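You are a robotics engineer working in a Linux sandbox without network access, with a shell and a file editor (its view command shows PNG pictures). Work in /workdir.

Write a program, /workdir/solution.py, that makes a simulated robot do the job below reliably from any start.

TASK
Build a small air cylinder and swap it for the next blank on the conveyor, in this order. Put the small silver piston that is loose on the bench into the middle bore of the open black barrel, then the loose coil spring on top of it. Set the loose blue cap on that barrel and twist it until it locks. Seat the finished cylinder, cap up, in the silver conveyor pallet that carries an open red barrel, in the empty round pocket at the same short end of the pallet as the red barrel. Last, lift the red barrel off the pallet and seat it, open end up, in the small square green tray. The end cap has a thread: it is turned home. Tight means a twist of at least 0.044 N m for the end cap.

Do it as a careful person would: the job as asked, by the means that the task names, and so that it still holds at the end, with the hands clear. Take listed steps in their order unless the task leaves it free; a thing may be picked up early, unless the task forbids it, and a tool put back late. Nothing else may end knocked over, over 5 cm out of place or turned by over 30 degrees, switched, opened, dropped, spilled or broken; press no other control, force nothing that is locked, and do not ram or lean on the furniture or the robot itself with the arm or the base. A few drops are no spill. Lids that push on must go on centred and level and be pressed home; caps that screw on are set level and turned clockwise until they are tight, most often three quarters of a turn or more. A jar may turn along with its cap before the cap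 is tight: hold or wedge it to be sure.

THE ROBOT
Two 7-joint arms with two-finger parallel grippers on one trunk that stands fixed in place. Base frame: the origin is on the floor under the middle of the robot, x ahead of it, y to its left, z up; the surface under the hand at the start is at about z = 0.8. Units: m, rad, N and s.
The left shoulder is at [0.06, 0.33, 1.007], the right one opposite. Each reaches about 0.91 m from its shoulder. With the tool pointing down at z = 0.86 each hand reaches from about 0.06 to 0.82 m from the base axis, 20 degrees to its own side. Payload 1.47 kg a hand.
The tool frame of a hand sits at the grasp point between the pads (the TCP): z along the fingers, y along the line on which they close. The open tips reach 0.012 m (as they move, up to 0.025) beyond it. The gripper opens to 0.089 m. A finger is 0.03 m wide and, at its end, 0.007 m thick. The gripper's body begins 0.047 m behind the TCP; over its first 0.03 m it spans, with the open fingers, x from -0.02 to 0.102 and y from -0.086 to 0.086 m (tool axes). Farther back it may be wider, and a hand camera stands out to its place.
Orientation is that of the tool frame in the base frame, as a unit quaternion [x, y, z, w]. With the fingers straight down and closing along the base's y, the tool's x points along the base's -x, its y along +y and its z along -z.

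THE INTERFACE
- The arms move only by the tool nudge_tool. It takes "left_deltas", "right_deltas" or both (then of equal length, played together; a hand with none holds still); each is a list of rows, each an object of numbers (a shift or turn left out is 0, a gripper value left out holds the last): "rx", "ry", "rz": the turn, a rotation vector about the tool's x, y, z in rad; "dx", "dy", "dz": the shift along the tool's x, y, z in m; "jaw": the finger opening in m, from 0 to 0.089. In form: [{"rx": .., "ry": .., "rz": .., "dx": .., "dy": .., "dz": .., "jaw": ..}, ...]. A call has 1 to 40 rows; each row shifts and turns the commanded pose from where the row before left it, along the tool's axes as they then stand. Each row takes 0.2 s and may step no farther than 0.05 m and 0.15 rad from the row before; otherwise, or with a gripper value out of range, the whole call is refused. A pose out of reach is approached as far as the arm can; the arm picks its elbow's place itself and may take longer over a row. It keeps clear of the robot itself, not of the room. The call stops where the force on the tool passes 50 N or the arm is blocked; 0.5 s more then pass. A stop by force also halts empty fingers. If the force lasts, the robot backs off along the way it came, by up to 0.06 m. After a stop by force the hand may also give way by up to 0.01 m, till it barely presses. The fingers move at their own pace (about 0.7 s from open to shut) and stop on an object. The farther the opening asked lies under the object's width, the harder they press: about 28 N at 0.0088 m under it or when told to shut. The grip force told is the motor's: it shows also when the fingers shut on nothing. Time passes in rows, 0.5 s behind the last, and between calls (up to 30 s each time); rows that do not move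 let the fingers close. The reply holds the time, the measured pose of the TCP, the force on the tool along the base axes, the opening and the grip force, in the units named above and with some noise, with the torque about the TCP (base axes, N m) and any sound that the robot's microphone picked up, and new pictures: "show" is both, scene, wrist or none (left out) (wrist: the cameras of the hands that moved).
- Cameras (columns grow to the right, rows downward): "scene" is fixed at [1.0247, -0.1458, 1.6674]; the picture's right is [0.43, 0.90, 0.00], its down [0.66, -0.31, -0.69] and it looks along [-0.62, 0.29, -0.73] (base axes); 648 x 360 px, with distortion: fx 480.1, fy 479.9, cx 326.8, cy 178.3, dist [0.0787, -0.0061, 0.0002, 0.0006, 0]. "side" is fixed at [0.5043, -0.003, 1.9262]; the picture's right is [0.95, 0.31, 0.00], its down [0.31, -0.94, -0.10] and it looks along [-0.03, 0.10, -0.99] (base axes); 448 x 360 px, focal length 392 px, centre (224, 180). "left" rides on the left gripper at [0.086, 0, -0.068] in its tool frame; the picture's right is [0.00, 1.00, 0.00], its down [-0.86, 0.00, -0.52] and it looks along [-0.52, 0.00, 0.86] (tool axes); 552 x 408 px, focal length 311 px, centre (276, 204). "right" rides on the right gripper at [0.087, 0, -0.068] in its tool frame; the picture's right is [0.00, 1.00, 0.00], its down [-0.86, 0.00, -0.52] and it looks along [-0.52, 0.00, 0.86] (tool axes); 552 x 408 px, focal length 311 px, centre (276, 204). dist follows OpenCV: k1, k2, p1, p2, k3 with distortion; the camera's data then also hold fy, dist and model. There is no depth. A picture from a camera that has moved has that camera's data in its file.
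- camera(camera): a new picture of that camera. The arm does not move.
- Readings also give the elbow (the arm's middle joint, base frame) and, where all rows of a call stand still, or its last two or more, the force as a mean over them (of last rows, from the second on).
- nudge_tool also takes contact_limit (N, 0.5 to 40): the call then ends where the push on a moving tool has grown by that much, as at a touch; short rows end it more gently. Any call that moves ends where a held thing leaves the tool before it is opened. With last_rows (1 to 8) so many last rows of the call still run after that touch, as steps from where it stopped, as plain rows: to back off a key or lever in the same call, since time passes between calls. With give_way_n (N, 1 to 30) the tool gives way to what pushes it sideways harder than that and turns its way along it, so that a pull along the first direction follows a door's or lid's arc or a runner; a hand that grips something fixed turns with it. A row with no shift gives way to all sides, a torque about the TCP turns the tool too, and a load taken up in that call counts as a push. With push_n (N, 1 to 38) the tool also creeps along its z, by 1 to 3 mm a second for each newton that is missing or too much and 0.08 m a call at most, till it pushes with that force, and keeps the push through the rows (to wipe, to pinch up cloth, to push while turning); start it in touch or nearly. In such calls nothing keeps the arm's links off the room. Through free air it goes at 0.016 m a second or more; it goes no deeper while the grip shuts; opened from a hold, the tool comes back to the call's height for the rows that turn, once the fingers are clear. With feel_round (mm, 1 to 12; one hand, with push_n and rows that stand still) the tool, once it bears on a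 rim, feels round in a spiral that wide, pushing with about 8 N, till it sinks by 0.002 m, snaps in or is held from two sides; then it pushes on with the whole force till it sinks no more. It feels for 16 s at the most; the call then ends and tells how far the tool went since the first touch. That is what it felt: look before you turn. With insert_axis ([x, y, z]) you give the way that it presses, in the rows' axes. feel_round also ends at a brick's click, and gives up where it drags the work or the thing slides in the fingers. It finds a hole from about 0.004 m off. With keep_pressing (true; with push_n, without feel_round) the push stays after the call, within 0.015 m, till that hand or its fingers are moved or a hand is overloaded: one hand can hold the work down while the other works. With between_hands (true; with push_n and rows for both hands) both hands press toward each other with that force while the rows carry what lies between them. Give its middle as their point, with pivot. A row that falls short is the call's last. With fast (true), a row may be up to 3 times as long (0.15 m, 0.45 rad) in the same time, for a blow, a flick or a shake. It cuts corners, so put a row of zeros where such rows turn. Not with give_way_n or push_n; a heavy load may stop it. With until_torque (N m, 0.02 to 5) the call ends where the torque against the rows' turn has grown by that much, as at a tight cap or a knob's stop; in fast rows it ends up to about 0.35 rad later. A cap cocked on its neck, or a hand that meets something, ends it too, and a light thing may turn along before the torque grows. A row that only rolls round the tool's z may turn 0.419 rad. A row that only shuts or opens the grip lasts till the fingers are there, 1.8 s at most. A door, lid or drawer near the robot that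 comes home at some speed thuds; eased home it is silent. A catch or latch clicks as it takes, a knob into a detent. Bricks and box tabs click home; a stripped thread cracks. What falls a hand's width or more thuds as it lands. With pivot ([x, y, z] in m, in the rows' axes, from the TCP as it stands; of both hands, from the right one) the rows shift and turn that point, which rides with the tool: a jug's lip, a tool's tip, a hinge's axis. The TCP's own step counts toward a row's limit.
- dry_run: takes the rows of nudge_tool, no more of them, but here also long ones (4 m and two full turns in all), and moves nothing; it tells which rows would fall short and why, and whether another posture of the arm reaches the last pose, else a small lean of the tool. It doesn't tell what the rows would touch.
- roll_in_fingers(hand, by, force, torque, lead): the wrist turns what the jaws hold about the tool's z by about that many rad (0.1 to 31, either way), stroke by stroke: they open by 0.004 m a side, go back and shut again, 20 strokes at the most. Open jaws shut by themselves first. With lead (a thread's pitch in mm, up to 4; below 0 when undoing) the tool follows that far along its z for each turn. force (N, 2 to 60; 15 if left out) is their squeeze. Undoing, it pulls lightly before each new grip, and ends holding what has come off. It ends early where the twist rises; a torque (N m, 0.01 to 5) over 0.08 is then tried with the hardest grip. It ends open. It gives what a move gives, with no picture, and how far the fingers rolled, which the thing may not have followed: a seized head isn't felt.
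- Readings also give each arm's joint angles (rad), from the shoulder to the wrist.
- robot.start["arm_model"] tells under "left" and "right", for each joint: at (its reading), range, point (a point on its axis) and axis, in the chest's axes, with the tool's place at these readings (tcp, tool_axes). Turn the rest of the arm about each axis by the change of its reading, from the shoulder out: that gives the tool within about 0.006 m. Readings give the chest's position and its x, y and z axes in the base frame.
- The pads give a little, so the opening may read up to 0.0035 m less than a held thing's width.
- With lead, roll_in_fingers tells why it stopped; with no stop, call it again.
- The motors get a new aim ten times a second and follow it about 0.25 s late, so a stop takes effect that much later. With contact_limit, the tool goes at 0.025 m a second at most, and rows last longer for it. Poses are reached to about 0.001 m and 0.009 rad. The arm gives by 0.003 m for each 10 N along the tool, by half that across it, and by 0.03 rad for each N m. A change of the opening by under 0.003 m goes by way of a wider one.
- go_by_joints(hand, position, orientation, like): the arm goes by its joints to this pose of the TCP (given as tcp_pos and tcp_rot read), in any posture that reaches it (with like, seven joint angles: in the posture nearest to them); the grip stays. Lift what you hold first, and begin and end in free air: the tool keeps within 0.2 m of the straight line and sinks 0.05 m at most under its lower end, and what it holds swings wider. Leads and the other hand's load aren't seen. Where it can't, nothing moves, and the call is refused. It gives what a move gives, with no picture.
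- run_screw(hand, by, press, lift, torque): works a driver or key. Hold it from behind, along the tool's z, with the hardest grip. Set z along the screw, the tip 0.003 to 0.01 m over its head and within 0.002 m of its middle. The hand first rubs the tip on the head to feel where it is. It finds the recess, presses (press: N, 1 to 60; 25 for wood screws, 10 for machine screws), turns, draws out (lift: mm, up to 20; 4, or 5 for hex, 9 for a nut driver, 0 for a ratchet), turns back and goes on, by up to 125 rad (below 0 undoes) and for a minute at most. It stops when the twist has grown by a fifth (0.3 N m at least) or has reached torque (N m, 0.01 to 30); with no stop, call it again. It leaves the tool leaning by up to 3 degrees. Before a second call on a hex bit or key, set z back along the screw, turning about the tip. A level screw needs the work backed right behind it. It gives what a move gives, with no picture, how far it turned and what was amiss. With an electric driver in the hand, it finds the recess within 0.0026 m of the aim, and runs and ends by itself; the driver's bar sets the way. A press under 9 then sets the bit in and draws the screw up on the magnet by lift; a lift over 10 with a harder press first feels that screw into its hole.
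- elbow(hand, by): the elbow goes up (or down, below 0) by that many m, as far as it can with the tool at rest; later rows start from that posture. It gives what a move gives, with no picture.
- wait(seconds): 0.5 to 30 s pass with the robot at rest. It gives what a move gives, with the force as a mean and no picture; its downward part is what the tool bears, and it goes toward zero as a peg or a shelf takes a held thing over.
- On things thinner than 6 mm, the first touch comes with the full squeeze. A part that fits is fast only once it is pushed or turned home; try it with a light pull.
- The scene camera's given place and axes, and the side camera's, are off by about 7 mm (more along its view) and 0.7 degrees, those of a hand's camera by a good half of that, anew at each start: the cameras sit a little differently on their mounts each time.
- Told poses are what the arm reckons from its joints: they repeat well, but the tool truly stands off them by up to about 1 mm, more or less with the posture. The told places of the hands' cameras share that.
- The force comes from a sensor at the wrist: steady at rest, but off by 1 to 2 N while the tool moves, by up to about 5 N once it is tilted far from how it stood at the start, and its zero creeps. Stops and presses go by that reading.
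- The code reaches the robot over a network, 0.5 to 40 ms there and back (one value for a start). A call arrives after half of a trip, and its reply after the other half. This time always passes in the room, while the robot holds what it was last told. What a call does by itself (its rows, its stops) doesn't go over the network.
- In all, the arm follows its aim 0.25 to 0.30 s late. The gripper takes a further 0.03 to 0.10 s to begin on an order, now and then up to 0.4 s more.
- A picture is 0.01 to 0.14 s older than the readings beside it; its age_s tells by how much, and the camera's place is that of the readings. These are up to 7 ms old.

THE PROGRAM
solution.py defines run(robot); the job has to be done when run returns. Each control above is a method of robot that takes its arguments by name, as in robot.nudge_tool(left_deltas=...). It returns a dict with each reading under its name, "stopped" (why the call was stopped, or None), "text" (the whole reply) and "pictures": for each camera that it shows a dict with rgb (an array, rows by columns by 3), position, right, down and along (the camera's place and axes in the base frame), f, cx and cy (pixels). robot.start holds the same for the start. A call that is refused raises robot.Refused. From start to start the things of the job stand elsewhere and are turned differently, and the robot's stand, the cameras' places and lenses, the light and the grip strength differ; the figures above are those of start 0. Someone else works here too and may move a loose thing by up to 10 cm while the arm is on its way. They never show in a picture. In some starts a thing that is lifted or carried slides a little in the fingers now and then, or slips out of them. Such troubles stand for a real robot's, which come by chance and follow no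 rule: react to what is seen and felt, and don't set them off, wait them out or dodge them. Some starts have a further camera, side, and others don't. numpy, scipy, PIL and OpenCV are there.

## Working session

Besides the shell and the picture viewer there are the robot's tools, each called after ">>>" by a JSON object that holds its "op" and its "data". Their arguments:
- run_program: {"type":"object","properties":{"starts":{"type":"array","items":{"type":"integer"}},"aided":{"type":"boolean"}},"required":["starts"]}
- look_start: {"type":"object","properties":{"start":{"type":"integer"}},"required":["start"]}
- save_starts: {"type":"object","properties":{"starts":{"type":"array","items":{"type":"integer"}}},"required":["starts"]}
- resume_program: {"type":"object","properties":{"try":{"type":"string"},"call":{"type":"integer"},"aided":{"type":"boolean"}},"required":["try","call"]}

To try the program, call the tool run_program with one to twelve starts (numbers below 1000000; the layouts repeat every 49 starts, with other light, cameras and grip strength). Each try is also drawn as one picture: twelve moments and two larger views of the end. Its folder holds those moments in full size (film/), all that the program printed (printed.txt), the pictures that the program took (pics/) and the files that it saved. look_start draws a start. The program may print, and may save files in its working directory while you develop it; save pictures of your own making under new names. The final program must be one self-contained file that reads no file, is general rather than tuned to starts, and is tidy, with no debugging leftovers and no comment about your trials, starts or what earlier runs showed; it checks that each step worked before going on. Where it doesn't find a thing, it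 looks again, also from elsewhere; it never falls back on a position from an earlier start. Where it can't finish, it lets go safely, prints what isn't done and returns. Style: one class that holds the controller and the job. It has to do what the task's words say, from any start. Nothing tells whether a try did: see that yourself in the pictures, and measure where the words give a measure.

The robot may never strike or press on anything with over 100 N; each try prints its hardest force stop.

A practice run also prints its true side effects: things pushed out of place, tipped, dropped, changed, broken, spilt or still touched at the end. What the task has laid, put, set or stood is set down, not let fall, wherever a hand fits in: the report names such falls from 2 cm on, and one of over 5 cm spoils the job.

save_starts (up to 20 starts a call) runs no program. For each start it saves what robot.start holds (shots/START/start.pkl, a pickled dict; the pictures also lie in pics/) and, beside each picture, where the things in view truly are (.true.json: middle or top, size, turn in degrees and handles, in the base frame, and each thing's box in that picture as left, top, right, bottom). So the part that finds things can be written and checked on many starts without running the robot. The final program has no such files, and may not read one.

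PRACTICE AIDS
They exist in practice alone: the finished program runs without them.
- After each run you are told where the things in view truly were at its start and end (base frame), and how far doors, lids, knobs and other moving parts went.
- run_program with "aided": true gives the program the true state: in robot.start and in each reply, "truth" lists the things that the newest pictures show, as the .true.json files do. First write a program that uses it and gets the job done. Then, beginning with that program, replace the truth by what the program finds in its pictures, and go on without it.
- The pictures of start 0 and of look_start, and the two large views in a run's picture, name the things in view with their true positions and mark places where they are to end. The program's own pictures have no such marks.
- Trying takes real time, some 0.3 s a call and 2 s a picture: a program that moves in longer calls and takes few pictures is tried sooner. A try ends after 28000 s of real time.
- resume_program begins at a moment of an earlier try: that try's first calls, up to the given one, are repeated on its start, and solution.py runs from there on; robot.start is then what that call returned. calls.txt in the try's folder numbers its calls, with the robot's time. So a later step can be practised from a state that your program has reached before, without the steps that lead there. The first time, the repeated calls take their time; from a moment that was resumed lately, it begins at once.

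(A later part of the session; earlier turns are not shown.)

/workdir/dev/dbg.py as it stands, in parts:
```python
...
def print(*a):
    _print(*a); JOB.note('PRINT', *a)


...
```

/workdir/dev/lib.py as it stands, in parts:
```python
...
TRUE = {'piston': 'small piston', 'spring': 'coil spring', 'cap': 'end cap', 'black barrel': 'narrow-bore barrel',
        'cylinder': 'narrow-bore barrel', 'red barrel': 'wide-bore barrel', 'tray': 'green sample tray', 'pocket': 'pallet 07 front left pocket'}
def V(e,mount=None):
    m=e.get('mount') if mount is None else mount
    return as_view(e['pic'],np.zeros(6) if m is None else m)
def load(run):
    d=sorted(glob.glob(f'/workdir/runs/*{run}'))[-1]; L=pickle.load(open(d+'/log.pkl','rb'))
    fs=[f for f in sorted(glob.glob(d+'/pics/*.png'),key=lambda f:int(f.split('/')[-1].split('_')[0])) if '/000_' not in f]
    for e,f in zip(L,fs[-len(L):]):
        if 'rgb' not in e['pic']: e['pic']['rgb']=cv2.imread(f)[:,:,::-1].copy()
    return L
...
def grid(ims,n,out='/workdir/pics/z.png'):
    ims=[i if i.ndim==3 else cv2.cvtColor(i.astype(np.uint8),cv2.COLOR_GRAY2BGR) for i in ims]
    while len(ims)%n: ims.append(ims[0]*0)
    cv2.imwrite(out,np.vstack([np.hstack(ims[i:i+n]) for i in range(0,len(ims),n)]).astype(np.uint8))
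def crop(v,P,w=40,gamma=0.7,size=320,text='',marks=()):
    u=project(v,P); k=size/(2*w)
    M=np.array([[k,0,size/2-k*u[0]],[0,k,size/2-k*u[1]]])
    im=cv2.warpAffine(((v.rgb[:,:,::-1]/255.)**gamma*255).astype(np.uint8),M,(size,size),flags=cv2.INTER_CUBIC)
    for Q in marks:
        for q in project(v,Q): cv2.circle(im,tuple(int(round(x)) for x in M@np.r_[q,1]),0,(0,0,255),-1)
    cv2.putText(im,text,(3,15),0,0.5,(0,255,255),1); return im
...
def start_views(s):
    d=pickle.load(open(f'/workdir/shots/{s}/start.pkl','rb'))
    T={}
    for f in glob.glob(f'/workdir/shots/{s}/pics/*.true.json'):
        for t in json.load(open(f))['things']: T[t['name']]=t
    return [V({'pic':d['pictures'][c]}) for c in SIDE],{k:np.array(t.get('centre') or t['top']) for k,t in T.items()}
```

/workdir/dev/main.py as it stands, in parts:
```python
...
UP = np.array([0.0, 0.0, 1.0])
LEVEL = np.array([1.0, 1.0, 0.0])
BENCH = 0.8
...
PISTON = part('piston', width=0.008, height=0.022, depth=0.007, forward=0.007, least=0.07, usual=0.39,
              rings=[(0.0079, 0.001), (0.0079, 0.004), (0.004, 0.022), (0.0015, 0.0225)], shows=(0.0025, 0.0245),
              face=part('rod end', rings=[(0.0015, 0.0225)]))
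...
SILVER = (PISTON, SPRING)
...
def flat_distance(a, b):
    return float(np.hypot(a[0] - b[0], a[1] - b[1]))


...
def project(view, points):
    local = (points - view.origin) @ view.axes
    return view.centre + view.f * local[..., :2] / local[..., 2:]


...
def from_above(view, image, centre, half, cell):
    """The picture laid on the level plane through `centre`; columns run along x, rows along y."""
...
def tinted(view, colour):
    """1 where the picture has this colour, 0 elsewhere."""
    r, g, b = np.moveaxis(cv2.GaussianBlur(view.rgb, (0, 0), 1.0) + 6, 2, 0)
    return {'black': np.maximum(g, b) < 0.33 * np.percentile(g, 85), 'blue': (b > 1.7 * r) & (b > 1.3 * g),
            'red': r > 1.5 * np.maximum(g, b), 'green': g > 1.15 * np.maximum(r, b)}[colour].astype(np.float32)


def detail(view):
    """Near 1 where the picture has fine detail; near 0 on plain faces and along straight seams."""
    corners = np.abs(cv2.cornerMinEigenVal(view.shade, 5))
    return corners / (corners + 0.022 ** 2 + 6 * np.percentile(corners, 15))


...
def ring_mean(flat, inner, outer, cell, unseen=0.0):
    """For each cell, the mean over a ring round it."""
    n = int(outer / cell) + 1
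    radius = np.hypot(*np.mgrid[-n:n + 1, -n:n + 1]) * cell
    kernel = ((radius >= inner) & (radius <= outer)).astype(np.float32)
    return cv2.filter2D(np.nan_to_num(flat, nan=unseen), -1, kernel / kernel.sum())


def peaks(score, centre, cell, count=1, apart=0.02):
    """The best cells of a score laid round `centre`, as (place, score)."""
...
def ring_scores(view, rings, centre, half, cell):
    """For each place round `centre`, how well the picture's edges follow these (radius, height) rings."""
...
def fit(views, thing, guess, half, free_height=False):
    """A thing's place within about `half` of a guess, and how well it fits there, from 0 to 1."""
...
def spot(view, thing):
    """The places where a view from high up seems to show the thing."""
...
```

View /workdir/pics/z.png

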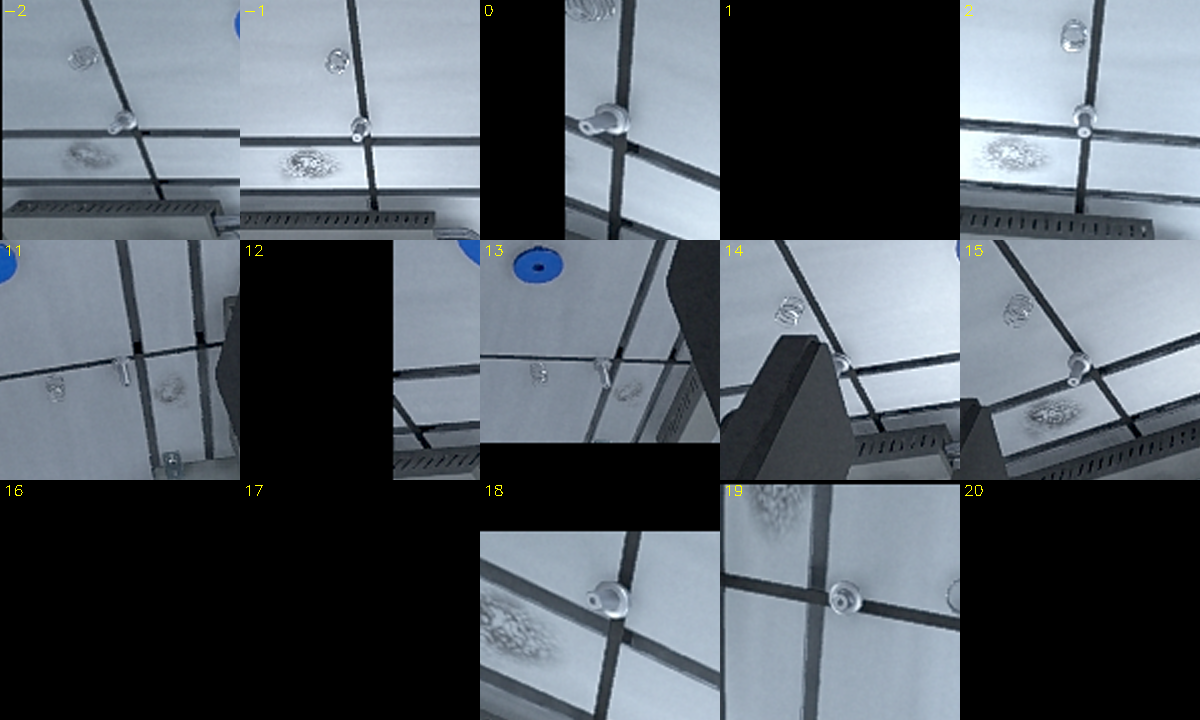

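```bash
cd /workdir; cat > dev/ds.py <<'E'
"""dataset of overview views with the true silver places"""
exec(open('/workdir/dev/lib.py').read())
import os
def dataset(limit=7):
    D=[]
    for d in sorted(glob.glob('/workdir/runs/019*')+glob.glob('/workdir/runs/021*')+glob.glob('/workdir/runs/02[5-9]*')+glob.glob('/workdir/runs/03*')):
        if not os.path.exists(d+'/log.pkl'): continue
        name=d.split('/')[-1]; L=load(name); n=0
        for i,e in enumerate(L):
            if 'overview' not in e['tag'] or e['held']: continue
            T={}
            for k in ('piston','spring'):
                t=e['truth'].get((TRUE[k],False))
                if t and t['tilt']<5 and abs(t['foot_top_z'][0]-0.8)<0.0012: T[k]=np.r_[t['centre'][:2],BENCH]
            if T and n<limit: D.append((name,i,V(e),T)); n+=1
    for s in range(49):
        vs,T=start_views(s)
        for k,v in enumerate(vs): D.append((f's{s}',k,v,{'piston':np.r_[T['small piston'][:2],BENCH],'spring':np.r_[T['coil spring'][:2],BENCH]}))
    return D
def visible(v,p):
    u=project(v,p+0.01*UP)
    if ((p-v.origin)@v.axes[:,2])<0.05 or not (12<u[0]<540 and 12<u[1]<396): return False
    return tinted(v,'black')[int(u[1])-8:int(u[1])+9,int(u[0])-8:int(u[0])+9].mean()<0.5
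E
cat > dev/t.py <<'E'
exec(open('/workdir/dev/ds.py').read())
D=dataset(); print(len(D))
R=[]
t0=time.time()
for name,i,v,T in D:
    centre=(v.origin+0.3*v.axes[:,2])*LEVEL+BENCH*UP
    maps={k.name:ring_scores(v,k.rings,centre,0.36,0.00075) for k in SILVER}
    both=np.maximum(maps['piston'],maps['spring']*0.39/0.46)
    P=peaks(both,centre,0.00075,30)
    old=spot(v,PISTON)
    for k,p in T.items():
        if not visible(v,p): continue
        others=[q for kk,q in T.items() if kk!=k]
        Q=[(q,s) for q,s in P if all(flat_distance(q,o)>0.015 for o in others) and 0.22<q[0]<0.66]
        r=next((n for n,(q,s) in enumerate(Q) if flat_distance(q,p)<0.012),99)
        O=sorted([l for l in old if all(flat_distance(l.place,o)>0.015 for o in others) and 0.22<l.place[0]<0.66],key=lambda l:-l.score)
        ro=next((n for n,l in enumerate(O) if flat_distance(l.place,p)<0.012),99)
        R.append((name,i,k,r,ro,Q[r][1] if r<99 else 0,np.linalg.norm(v.origin-p)))
print(time.time()-t0)
for k in('piston','spring'):
  for lo,hi in((0,0.4),(0.4,0.52),(0.52,2)):
    S=[r for r in R if r[2]==k and lo<r[6]<=hi]
    print(k,lo,len(S),'ring rank0 %.2f <3 %.2f <30 %.2f'%tuple(np.mean([r[3]<n for r in S]) for n in(1,3,30)),'old rank0 %.2f <3 %.2f <30 %.2f'%tuple(np.mean([r[4]<n for r in S]) for n in(1,3,30)),np.percentile([r[5] for r in S],[10,50,90]))
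E
python dev/t.py
```

```text
190
152.43471384048462
piston 0 44 ring rank0 0.05 <3 0.25 <30 0.95 old rank0 0.93 <3 0.93 <30 0.93 [0.3  0.35 0.39]
piston 0.4 28 ring rank0 0.04 <3 0.14 <30 0.71 old rank0 0.86 <3 0.86 <30 0.86 [0.   0.33 0.41]
piston 0.52 66 ring rank0 0.03 <3 0.09 <30 0.48 old rank0 0.73 <3 0.77 <30 0.80 [0.   0.   0.42]
spring 0 38 ring rank0 0.11 <3 0.45 <30 0.89 old rank0 1.00 <3 1.00 <30 1.00 [0.18 0.36 0.46]
spring 0.4 50 ring rank0 0.00 <3 0.10 <30 0.52 old rank0 0.90 <3 0.92 <30 0.92 [0.   0.25 0.39]
spring 0.52 74 ring rank0 0.01 <3 0.04 <30 0.42 old rank0 0.76 <3 0.91 <30 0.91 [0.   0.   0.41]
```

```bash
cd /workdir; cat > dev/t.py <<'E'
exec(open('/workdir/dev/ds.py').read())
D=dataset(9); print(len(D))
F=[];IM=[]
for n,(name,i,v,T) in enumerate(D):
    centre=(v.origin+0.3*v.axes[:,2])*LEVEL+BENCH*UP; half=0.45; cell=0.0015
    busy=from_above(v,detail(v),centre+0.008*UP,half,cell)
    shade=from_above(v,v.shade,centre,half,cell)
    bright=(shade>cv2.dilate(cv2.blur(np.nan_to_num(shade),(7,7)),np.ones((31,31)))-0.5).astype(np.float32)
    sat=from_above(v,(v.rgb.max(2)-v.rgb.min(2))/(v.rgb.mean(2)+20),centre,half,cell)
    plain=bright*(1-np.nan_to_num(busy,nan=0.3))
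    M=[ring_mean(busy,0,0.008,cell),1-ring_mean(busy,0.015,0.022,cell,0.3),ring_mean(bright,0,0.008,cell),ring_mean(bright,0.012,0.03,cell),1-ring_mean(busy,0.025,0.05,cell,0.3),ring_mean(bright,0.03,0.06,cell),ring_mean(sat,0,0.015,cell)]
    first=M[0]*M[2]*M[3]*M[1]*M[4]
    for r,(p,s) in enumerate(peaks(first,centre,cell,30,0.014)):
        if s<0.04 or not 0.2<p[0]<0.8: continue
        c=np.round((p-centre)[:2]/cell).astype(int)+len(first)//2
        fits=[fit([v],k,p,0.005) for k in SILVER]
        lab=next((k for k,q in T.items() if flat_distance(q,p)<0.011),'')
        F.append((n,lab,r,p,[m[c[1],c[0]] for m in M],[f[1] for f in fits],np.linalg.norm(v.origin-p)))
        IM.append(crop(v,p+0.008*UP,20,size=80))
pickle.dump((F,IM,[(a,b,{k:(visible(v,p),np.linalg.norm(v.origin-p)) for k,p in T.items()}) for a,b,v,T in D]),open('/tmp/F.pkl','wb'))
E
python dev/t.py; cat > dev/t2.py <<'E'
exec(open('/workdir/dev/lib.py').read())
F,IM,D=pickle.load(open('/tmp/F.pkl','rb'))
X=np.array([np.r_[f[4],max(f[5])] for f in F]); y=np.array([f[1]!='' for f in F]); n=np.array([f[0] for f in F]); dist=np.array([f[6] for f in F])
print(len(F),y.sum(),sum(vis for d in D for vis,_ in d[2].values()))
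print('true',np.percentile(X[y],[2,10,50],axis=0)); print('false',np.percentile(X[~y],[50,90,98],axis=0))
Z=np.c_[np.log(np.clip(X,0.02,9)),np.log(dist),np.ones(len(X))]
from scipy.optimize import minimize
for cols in([0,1,2,3,4,5,6,7,8,9],[0,1,2,3,4,7,9],[0,1,3,5,7,9],[0,1,2,3,4,5,7,9]):
    w=minimize(lambda w:np.sum(np.logaddexp(0,-(2*y-1)*(Z[:,cols]@w)))+0.02*w[:-1]@w[:-1],np.zeros(len(cols))).x
    s=Z[:,cols]@w; print(cols,w,[(int((s[~y]>t).sum())) for t in np.percentile(s[y],[1,3,5,10,20])])
s=np.log(np.clip(X[:,[0,1,2,3,4,7]],0.02,9)).sum(1); print('old',np.exp(np.percentile(s[y],[1,3,5,10,20])),[(int((s[~y]>t).sum())) for t in np.percentile(s[y],[1,3,5,10,20])])
o=np.argsort(-s); ims=[IM[i] for i in o if not y[i]][:90]+[IM[i] for i in o[::-1] if y[i]][:45]
grid(ims,15)
E
python dev/t2.py
```

```text
204
5568 414 313
true [[0.38 0.59 0.7  0.7  0.73 0.62 0.09 0.09]
 [0.5  0.69 0.87 0.87 0.8  0.79 0.12 0.14]
 [0.88 0.84 0.99 1.   0.91 0.95 0.19 0.3 ]]
false [[0.69 0.74 0.97 0.89 0.79 0.87 0.2  0.12]
 [0.9  0.84 1.   1.   0.89 0.98 0.26 0.24]
 [0.95 0.89 1.   1.   0.93 1.   0.34 0.34]]
[0, 1, 2, 3, 4, 5, 6, 7, 8, 9] [ 2.55  2.65  5.03  7.3  11.36 -1.65 -0.24  2.1  -1.05  4.55] [2909, 1828, 1433, 859, 456]
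[0, 1, 2, 3, 4, 7, 9] [ 2.36  3.46  4.69  6.11 10.42  2.25  5.98] [2863, 1887, 1488, 953, 468]
[0, 1, 3, 5, 7, 9] [1.34 6.36 7.26 1.84 2.82 5.49] [4252, 3493, 2322, 1446, 722]
[0, 1, 2, 3, 4, 5, 7, 9] [ 2.37  3.15  4.61  7.06 11.46 -1.67  2.21  5.87] [2779, 1905, 1464, 957, 483]
old [0.02 0.03 0.03 0.05 0.07] [4426, 3360, 2799, 1717, 857]
```

View /workdir/pics/z.png

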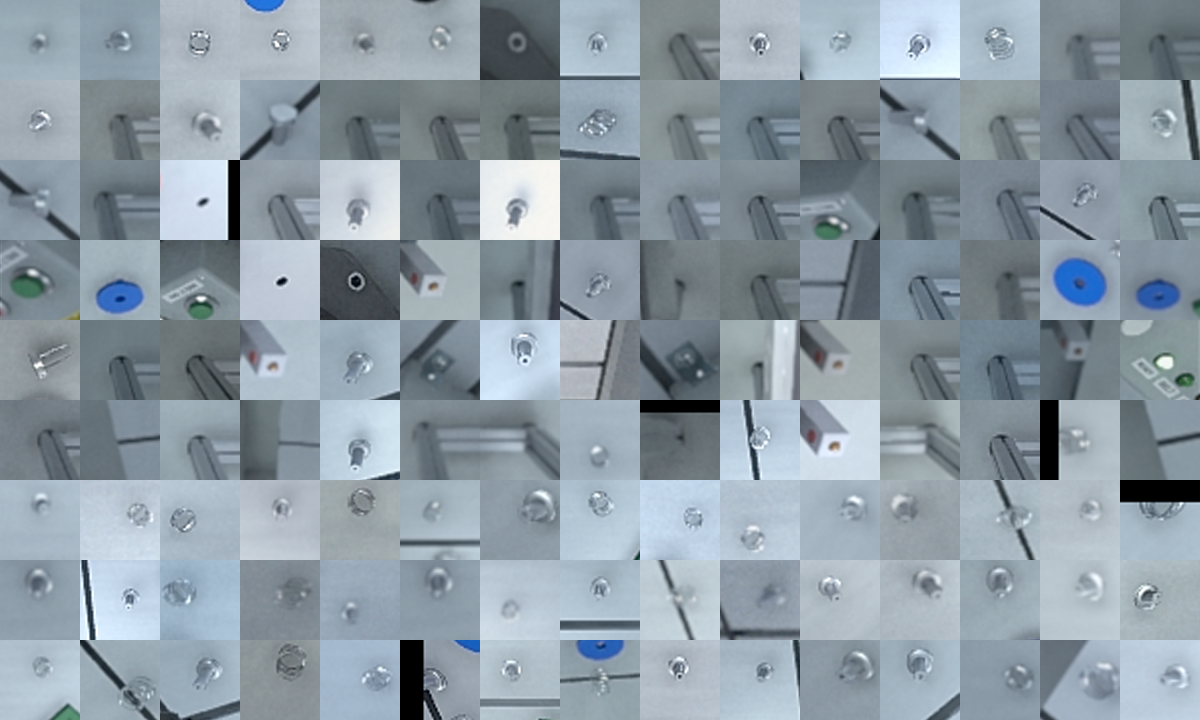

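```bash
cd /workdir; cat > dev/t2.py <<'E'
exec(open('/workdir/dev/lib.py').read())
F,IM,D=pickle.load(open('/tmp/F.pkl','rb'))
rows=[]
for n,(name,i,T) in enumerate(D):
    for k,(vis,dist) in T.items():
        if not vis or dist>0.5: continue
        C=[f for f in F if f[0]==n and f[1]==k]
        if not C: rows.append((0,name,i,k,dist,None)); continue
        f=max(C,key=lambda f:np.prod(f[4][:5])*max(f[5]))
        rows.append((np.prod(f[4][:5])*max(f[5]),name,i,k,dist,f[2],np.array(f[4][:5]),np.array(f[5])))
rows.sort(key=lambda r:r[0]); print(len(rows))
for r in rows[:28]: print(*[round(float(x),3) if isinstance(x,(float,np.floating)) else x for x in r])
E
python dev/t2.py
```

```text
146
0 019_start3 0 piston 0.42 None
0 019_start3 1 piston 0.455 None
0 021_start10 2 piston 0.396 None
0 021_start10 15 piston 0.453 None
0 021_start15 0 piston 0.467 None
0 s9 1 piston 0.47 None
0.043 021_start15 1 piston 0.453 4 [0.81 0.77 0.81 0.99 0.73] [0.12 0.11]
0.046 s44 1 piston 0.493 2 [0.65 0.75 0.89 1.   0.94] [0.11 0.1 ]
0.063 s44 1 spring 0.471 8 [0.49 0.75 0.97 1.   0.91] [0.2  0.18]
0.068 021_start11 0 spring 0.477 2 [0.65 0.77 1.   1.   0.84] [0.11 0.16]
0.081 019_start1 1 spring 0.48 5 [0.92 0.62 1.   0.87 0.78] [0.21 0.19]
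0.081 021_start15 0 spring 0.414 3 [0.6  0.77 1.   1.   0.9 ] [0.19 0.18]
0.082 021_start12 0 spring 0.494 1 [0.94 0.61 1.   0.86 0.83] [0.17 0.2 ]
0.084 021_start9 2 spring 0.452 9 [0.82 0.65 0.89 0.89 0.77] [0.26 0.22]
0.084 021_start11 0 piston 0.398 5 [0.66 0.81 0.72 1.   0.94] [0.17 0.23]
0.095 021_start12 2 spring 0.443 4 [0.94 0.56 1.   0.88 0.85] [0.24 0.24]
0.101 019_start0 1 piston 0.486 13 [0.73 0.71 0.74 0.97 0.98] [0.27 0.22]
0.108 021_start10 14 spring 0.485 11 [0.92 0.61 0.96 0.84 0.72] [0.23 0.33]
0.111 021_start17 15 piston 0.365 3 [0.89 0.91 0.98 0.65 0.95] [0.23 0.22]
0.114 021_start17 1 piston 0.367 14 [0.94 0.84 0.73 0.66 0.82] [0.36 0.38]
0.126 021_start10 15 spring 0.433 0 [0.88 0.76 1.   0.86 0.82] [0.16 0.27]
0.129 019_start0 0 piston 0.43 4 [0.77 0.81 0.64 1.   0.97] [0.34 0.24]
0.132 019_start0 15 spring 0.341 5 [0.52 0.94 1.   0.79 0.87] [0.24 0.4 ]
0.134 021_start4 10 piston 0.357 1 [0.83 0.81 0.98 0.72 0.85] [0.33 0.31]
0.143 019_start7 0 spring 0.382 1 [0.79 0.9  1.   0.84 0.93] [0.26 0.23]
0.144 019_start4 10 piston 0.358 5 [0.9  0.85 0.82 0.67 0.87] [0.38 0.39]
0.152 021_start14 17 spring 0.403 0 [0.89 0.88 0.97 0.95 0.84] [0.19 0.25]
0.153 019_start6 0 piston 0.398 1 [0.84 0.75 0.92 0.89 0.87] [0.34 0.26]
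```

```bash
cd /workdir; cat > dev/t.py <<'E'
exec(open('/workdir/dev/ds.py').read())
D=dataset(9); print(len(D))
F=[];IM=[]; t0=time.time()
for n,(name,i,v,T) in enumerate(D):
    centre=(v.origin+0.3*v.axes[:,2])*LEVEL+BENCH*UP; half=0.4; cell=0.001
    busy=from_above(v,detail(v),centre+0.008*UP,half,cell)
    shade=from_above(v,v.shade,centre,half,cell)
    bright=(shade>cv2.dilate(cv2.blur(np.nan_to_num(shade),(11,11)),np.ones((47,47)))-0.5).astype(np.float32)
    col=from_above(v,np.maximum.reduce([tinted(v,c) for c in('black','blue','red','green')]),centre,half,cell)
    M=[ring_mean(busy,0,0.008,cell),1-ring_mean(busy,0.015,0.022,cell,0.3),ring_mean(bright,0,0.008,cell),ring_mean(bright,0.012,0.03,cell),1-ring_mean(busy,0.025,0.05,cell,0.3),1-ring_mean(col,0,0.016,cell,1.0)]
    R=[ring_scores(v,k.rings,centre,half,cell) for k in SILVER]
    first=np.maximum(R[0],R[1]*0.85)*M[0]*M[3]*M[4]*M[5]
    for r,(p,s) in enumerate(peaks(first,centre,cell,30,0.02)):
        if s<0.03 or not 0.2<p[0]<0.8: continue
        c=np.round((p-centre)[:2]/cell).astype(int)+len(first)//2
        lab=next((k for k,q in T.items() if flat_distance(q,p)<0.015),'')
        F.append((n,lab,r,p,[m[c[1],c[0]] for m in M],[m[c[1],c[0]] for m in R],np.linalg.norm(v.origin-p)))
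        IM.append(crop(v,p+0.008*UP,20,size=80))
print(time.time()-t0)
pickle.dump((F,IM,[(a,b,{k:(visible(v,p),np.linalg.norm(v.origin-p)) for k,p in T.items()}) for a,b,v,T in D]),open('/tmp/F.pkl','wb'))
E
python dev/t.py; cat > dev/t2.py <<'E'
exec(open('/workdir/dev/lib.py').read())
F,IM,D=pickle.load(open('/tmp/F.pkl','rb'))
X=np.array([np.r_[f[4],max(f[5][0],0.85*f[5][1])] for f in F]); y=np.array([f[1]!='' for f in F]); n=np.array([f[0] for f in F]); dist=np.array([f[6] for f in F]); lab=np.array([f[1] for f in F])
print('true',np.percentile(X[y],[2,10,50],axis=0)); print('false',np.percentile(X[~y],[50,90,98],axis=0))
for w in([1,1,1,1,1,0,1],[1,1,1,1,1,1,1],[1,0,0,1,1,1,1],[1,1,0,1,1,2,1],[1,1,0,1,1,2,2],[1,1,0,1,2,3,1],[1,1,1,1,1,3,2],[0.5,1,0,1,1,3,1]):
    s=np.prod(np.clip(X,0,9)**w,1); out=[]
    for lim in (0.42,0.5,2):
        rk=[];sc=[]
        for m,(name,i,T) in enumerate(D):
            for k,(vis,d) in T.items():
                if vis and d<lim:
                    t=s[(n==m)&(lab==k)]; t=t.max() if len(t) else 0
                    rk.append((s[(n==m)&~y]>t).sum() if t else 99); sc.append(t)
        rk=np.array(rk); out.append((len(rk),[int((rk>=q).sum()) for q in(1,2,4,8,99)],np.percentile(sc,[3,10,50]).round(3)))
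    print(w,out)
s=np.prod(np.clip(X,0,9)**[1,1,0,1,1,2,1],1)
o=np.argsort(-s); ims=[IM[i] for i in o if not y[i]][:75]+[IM[i] for i in o[::-1] if y[i] and dist[i]<0.5][:30]
grid(ims,15)
E
python dev/t2.py
```

```text
204
138.15733695030212
true [[0.63 0.5  0.5  0.66 0.65 0.91 0.15]
 [0.8  0.64 0.77 0.84 0.78 0.98 0.21]
 [0.9  0.87 0.98 1.   0.9  1.   0.32]]
false [[0.8  0.5  0.89 0.76 0.66 0.99 0.26]
 [0.96 0.74 1.   0.94 0.83 1.   0.37]
 [0.98 0.82 1.   1.   0.89 1.   0.47]]
[1, 1, 1, 1, 1, 0, 1] [(107, [3, 2, 1, 1, 1], array([0.1 , 0.12, 0.21])), (146, [8, 6, 4, 4, 2], array([0.05, 0.1 , 0.2 ])), (313, [42, 32, 23, 20, 12], array([0.  , 0.08, 0.2 ]))]
[1, 1, 1, 1, 1, 1, 1] [(107, [3, 2, 1, 1, 1], array([0.1 , 0.12, 0.21])), (146, [8, 6, 4, 3, 2], array([0.05, 0.1 , 0.2 ])), (313, [42, 31, 23, 19, 12], array([0.  , 0.07, 0.2 ]))]
[1, 0, 0, 1, 1, 1, 1] [(107, [13, 9, 4, 1, 1], array([0.13, 0.17, 0.25])), (146, [22, 14, 7, 4, 2], array([0.11, 0.16, 0.25])), (313, [74, 54, 30, 19, 12], array([0.  , 0.13, 0.24]))]
[1, 1, 0, 1, 1, 2, 1] [(107, [2, 1, 1, 1, 1], array([0.11, 0.13, 0.22])), (146, [5, 3, 3, 3, 2], array([0.07, 0.12, 0.22])), (313, [46, 32, 25, 20, 12], array([0.  , 0.08, 0.21]))]
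[1, 1, 0, 1, 1, 2, 2] [(107, [10, 4, 2, 1, 1], array([0.02, 0.04, 0.07])), (146, [17, 7, 5, 4, 2], array([0.01, 0.03, 0.07])), (313, [69, 47, 32, 25, 12], array([0.  , 0.02, 0.07]))]
[1, 1, 0, 1, 2, 3, 1] [(107, [1, 1, 1, 1, 1], array([0.09, 0.12, 0.2 ])), (146, [5, 3, 3, 2, 2], array([0.06, 0.1 , 0.2 ])), (313, [47, 33, 24, 19, 12], array([0.  , 0.07, 0.19]))]
[1, 1, 1, 1, 1, 3, 2] [(107, [10, 5, 2, 1, 1], array([0.02, 0.04, 0.06])), (146, [15, 9, 5, 2, 2], array([0.01, 0.03, 0.06])), (313, [61, 42, 30, 21, 12], array([0.  , 0.02, 0.06]))]
[0.5, 1, 0, 1, 1, 3, 1] [(107, [3, 1, 1, 1, 1], array([0.11, 0.14, 0.23])), (146, [8, 4, 3, 2, 2], array([0.07, 0.12, 0.23])), (313, [52, 35, 27, 20, 12], array([0.  , 0.09, 0.22]))]
```

```bash
cd /workdir; grep -h -A0 "located \(cylinder\|red barrel\)" runs/019*/say.txt runs/021*/say.txt | awk '{print}' | sed -E 's/^ *[0-9.]+ +located //' | grep -v "0.8   \]" | cut -c1-90 | sort | awk 'NR%1==0' | head -70; cp dev/main.py dev/main_v3.py
```

```text
--
--
--
--
--
--
--
--
--
--
--
--
--
--
--
--
--
--
--
--
--
--
--
--
--
--
--
--
--
--
--
--
--
--
--
--
--
--
--
--
--
--
--
--
--
--
--
--
--
--
--
--
--
--
--
--
--
--
--
--
--
--
--
--
--
--
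--
--
--
--
```

```bash
cd /workdir; grep -h "located \(cylinder\|red barrel\)" runs/019*/say.txt runs/021*/say.txt | sed -E 's/^ *[0-9.]+ +located //; s/\[ */[/' | grep -v "0.8   \]" | python -c "
import sys,re
for l in sorted(sys.stdin):
    m=re.match(r'([a-z ]+) \[([^]]*)\].*, ([\d.]+)\)\] (.*)',l)
    if m: print(m.group(1)[:3],m.group(2).split()[2],m.group(3),m.group(4)[4:],end=' | ')
"
```

```text
cyl 0.9662 0.99 [-0.8  0.4] tilt 0 | cyl 0.8 1.0 [-0. -1.] tilt 0 | cyl 0.964 0.99 [-1.5 -0.2] tilt 0 | cyl 0.9645 0.99 [-0.4 -0.6] tilt 0 | cyl 0.9642 1.0 [-0.6 -1.2] tilt 0 | cyl 0.9645 0.97 [-0.5 -0.3] tilt 0 | cyl 0.9647 0.99 [-0.3 -0. ] tilt 0 | cyl 0.9654 1.0 [-0.  -0.9] tilt 0 | cyl 0.965 0.99 [-0.5 -1. ] tilt 0 | cyl 0.9643 0.99 [-0.3 -0.7] tilt 0 | cyl 0.9644 0.99 [ 0.2 -0.6] tilt 0 | red 0.9647 0.88 [-1.   1.1] tilt 0 | red 0.9642 0.88 [-0.9  1.2] tilt 0 | red 0.8019 0.91 [-0.8  1.3] tilt 0 | red 0.801 0.86 [0.6 0.2] tilt 0 | red 0.8042 0.92 [-0.1 -1.2] tilt 0 | red 0.8032 0.89 [-1.5 -0.7] tilt 0 | red 0.8037 0.93 [-0.9 -0.1] tilt 0 | red 0.8032 0.83 [ 0.1 -0.1] tilt 0 | red 0.8037 0.86 [-0.6  0.1] tilt 0 | red 0.8036 0.85 [-0.5 -1.1] tilt 0 | red 0.8036 0.92 [ 1.2 -1. ] tilt 0 | red 0.8534 0.64 [ -97.7 -890.9] tilt 0 | red 0.8045 0.88 [-0.  -0.8] tilt 0 | red 0.9639 0.83 [-1.2 -0.5] tilt 0 | red 0.9646 0.85 [-1.  -0.6] tilt 0 | red 0.9645 0.93 [-0.9 -0.7] tilt 0 | red 0.9645 0.98 [-0.7 -0.8] tilt 0 | red 0.9645 0.93 [-0.6 -0.3] tilt 0 | red 0.9643 0.92 [-0.5 -0.5] tilt 0 | red 0.9645 0.91 [-0.4 -1.9] tilt 0 | red 0.9644 0.86 [-0.4 -1.4] tilt 0 | red 0.9649 0.98 [-0.4 -0.8] tilt 0 | red 0.9651 0.93 [-0.2 -1.1] tilt 0 | red 0.9651 0.99 [-0.  -0.2] tilt 0 | red 0.9651 0.95 [ 0.1 -0.5] tilt 0 | red 0.9641 0.89 [-0.4 -0.8] tilt 0 | red 0.9645 0.83 [-0.4 -0.7] tilt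 0 | red 0.9635 0.86 [-0.1 -0.6] tilt 0 | red 0.9639 0.88 [ 0.  -0.4] tilt 0 | red 0.965 0.97 [ 0.9 -0.6] tilt 0 | red 0.9652 0.95 [ 0.9 -0.6] tilt 0 | 
```

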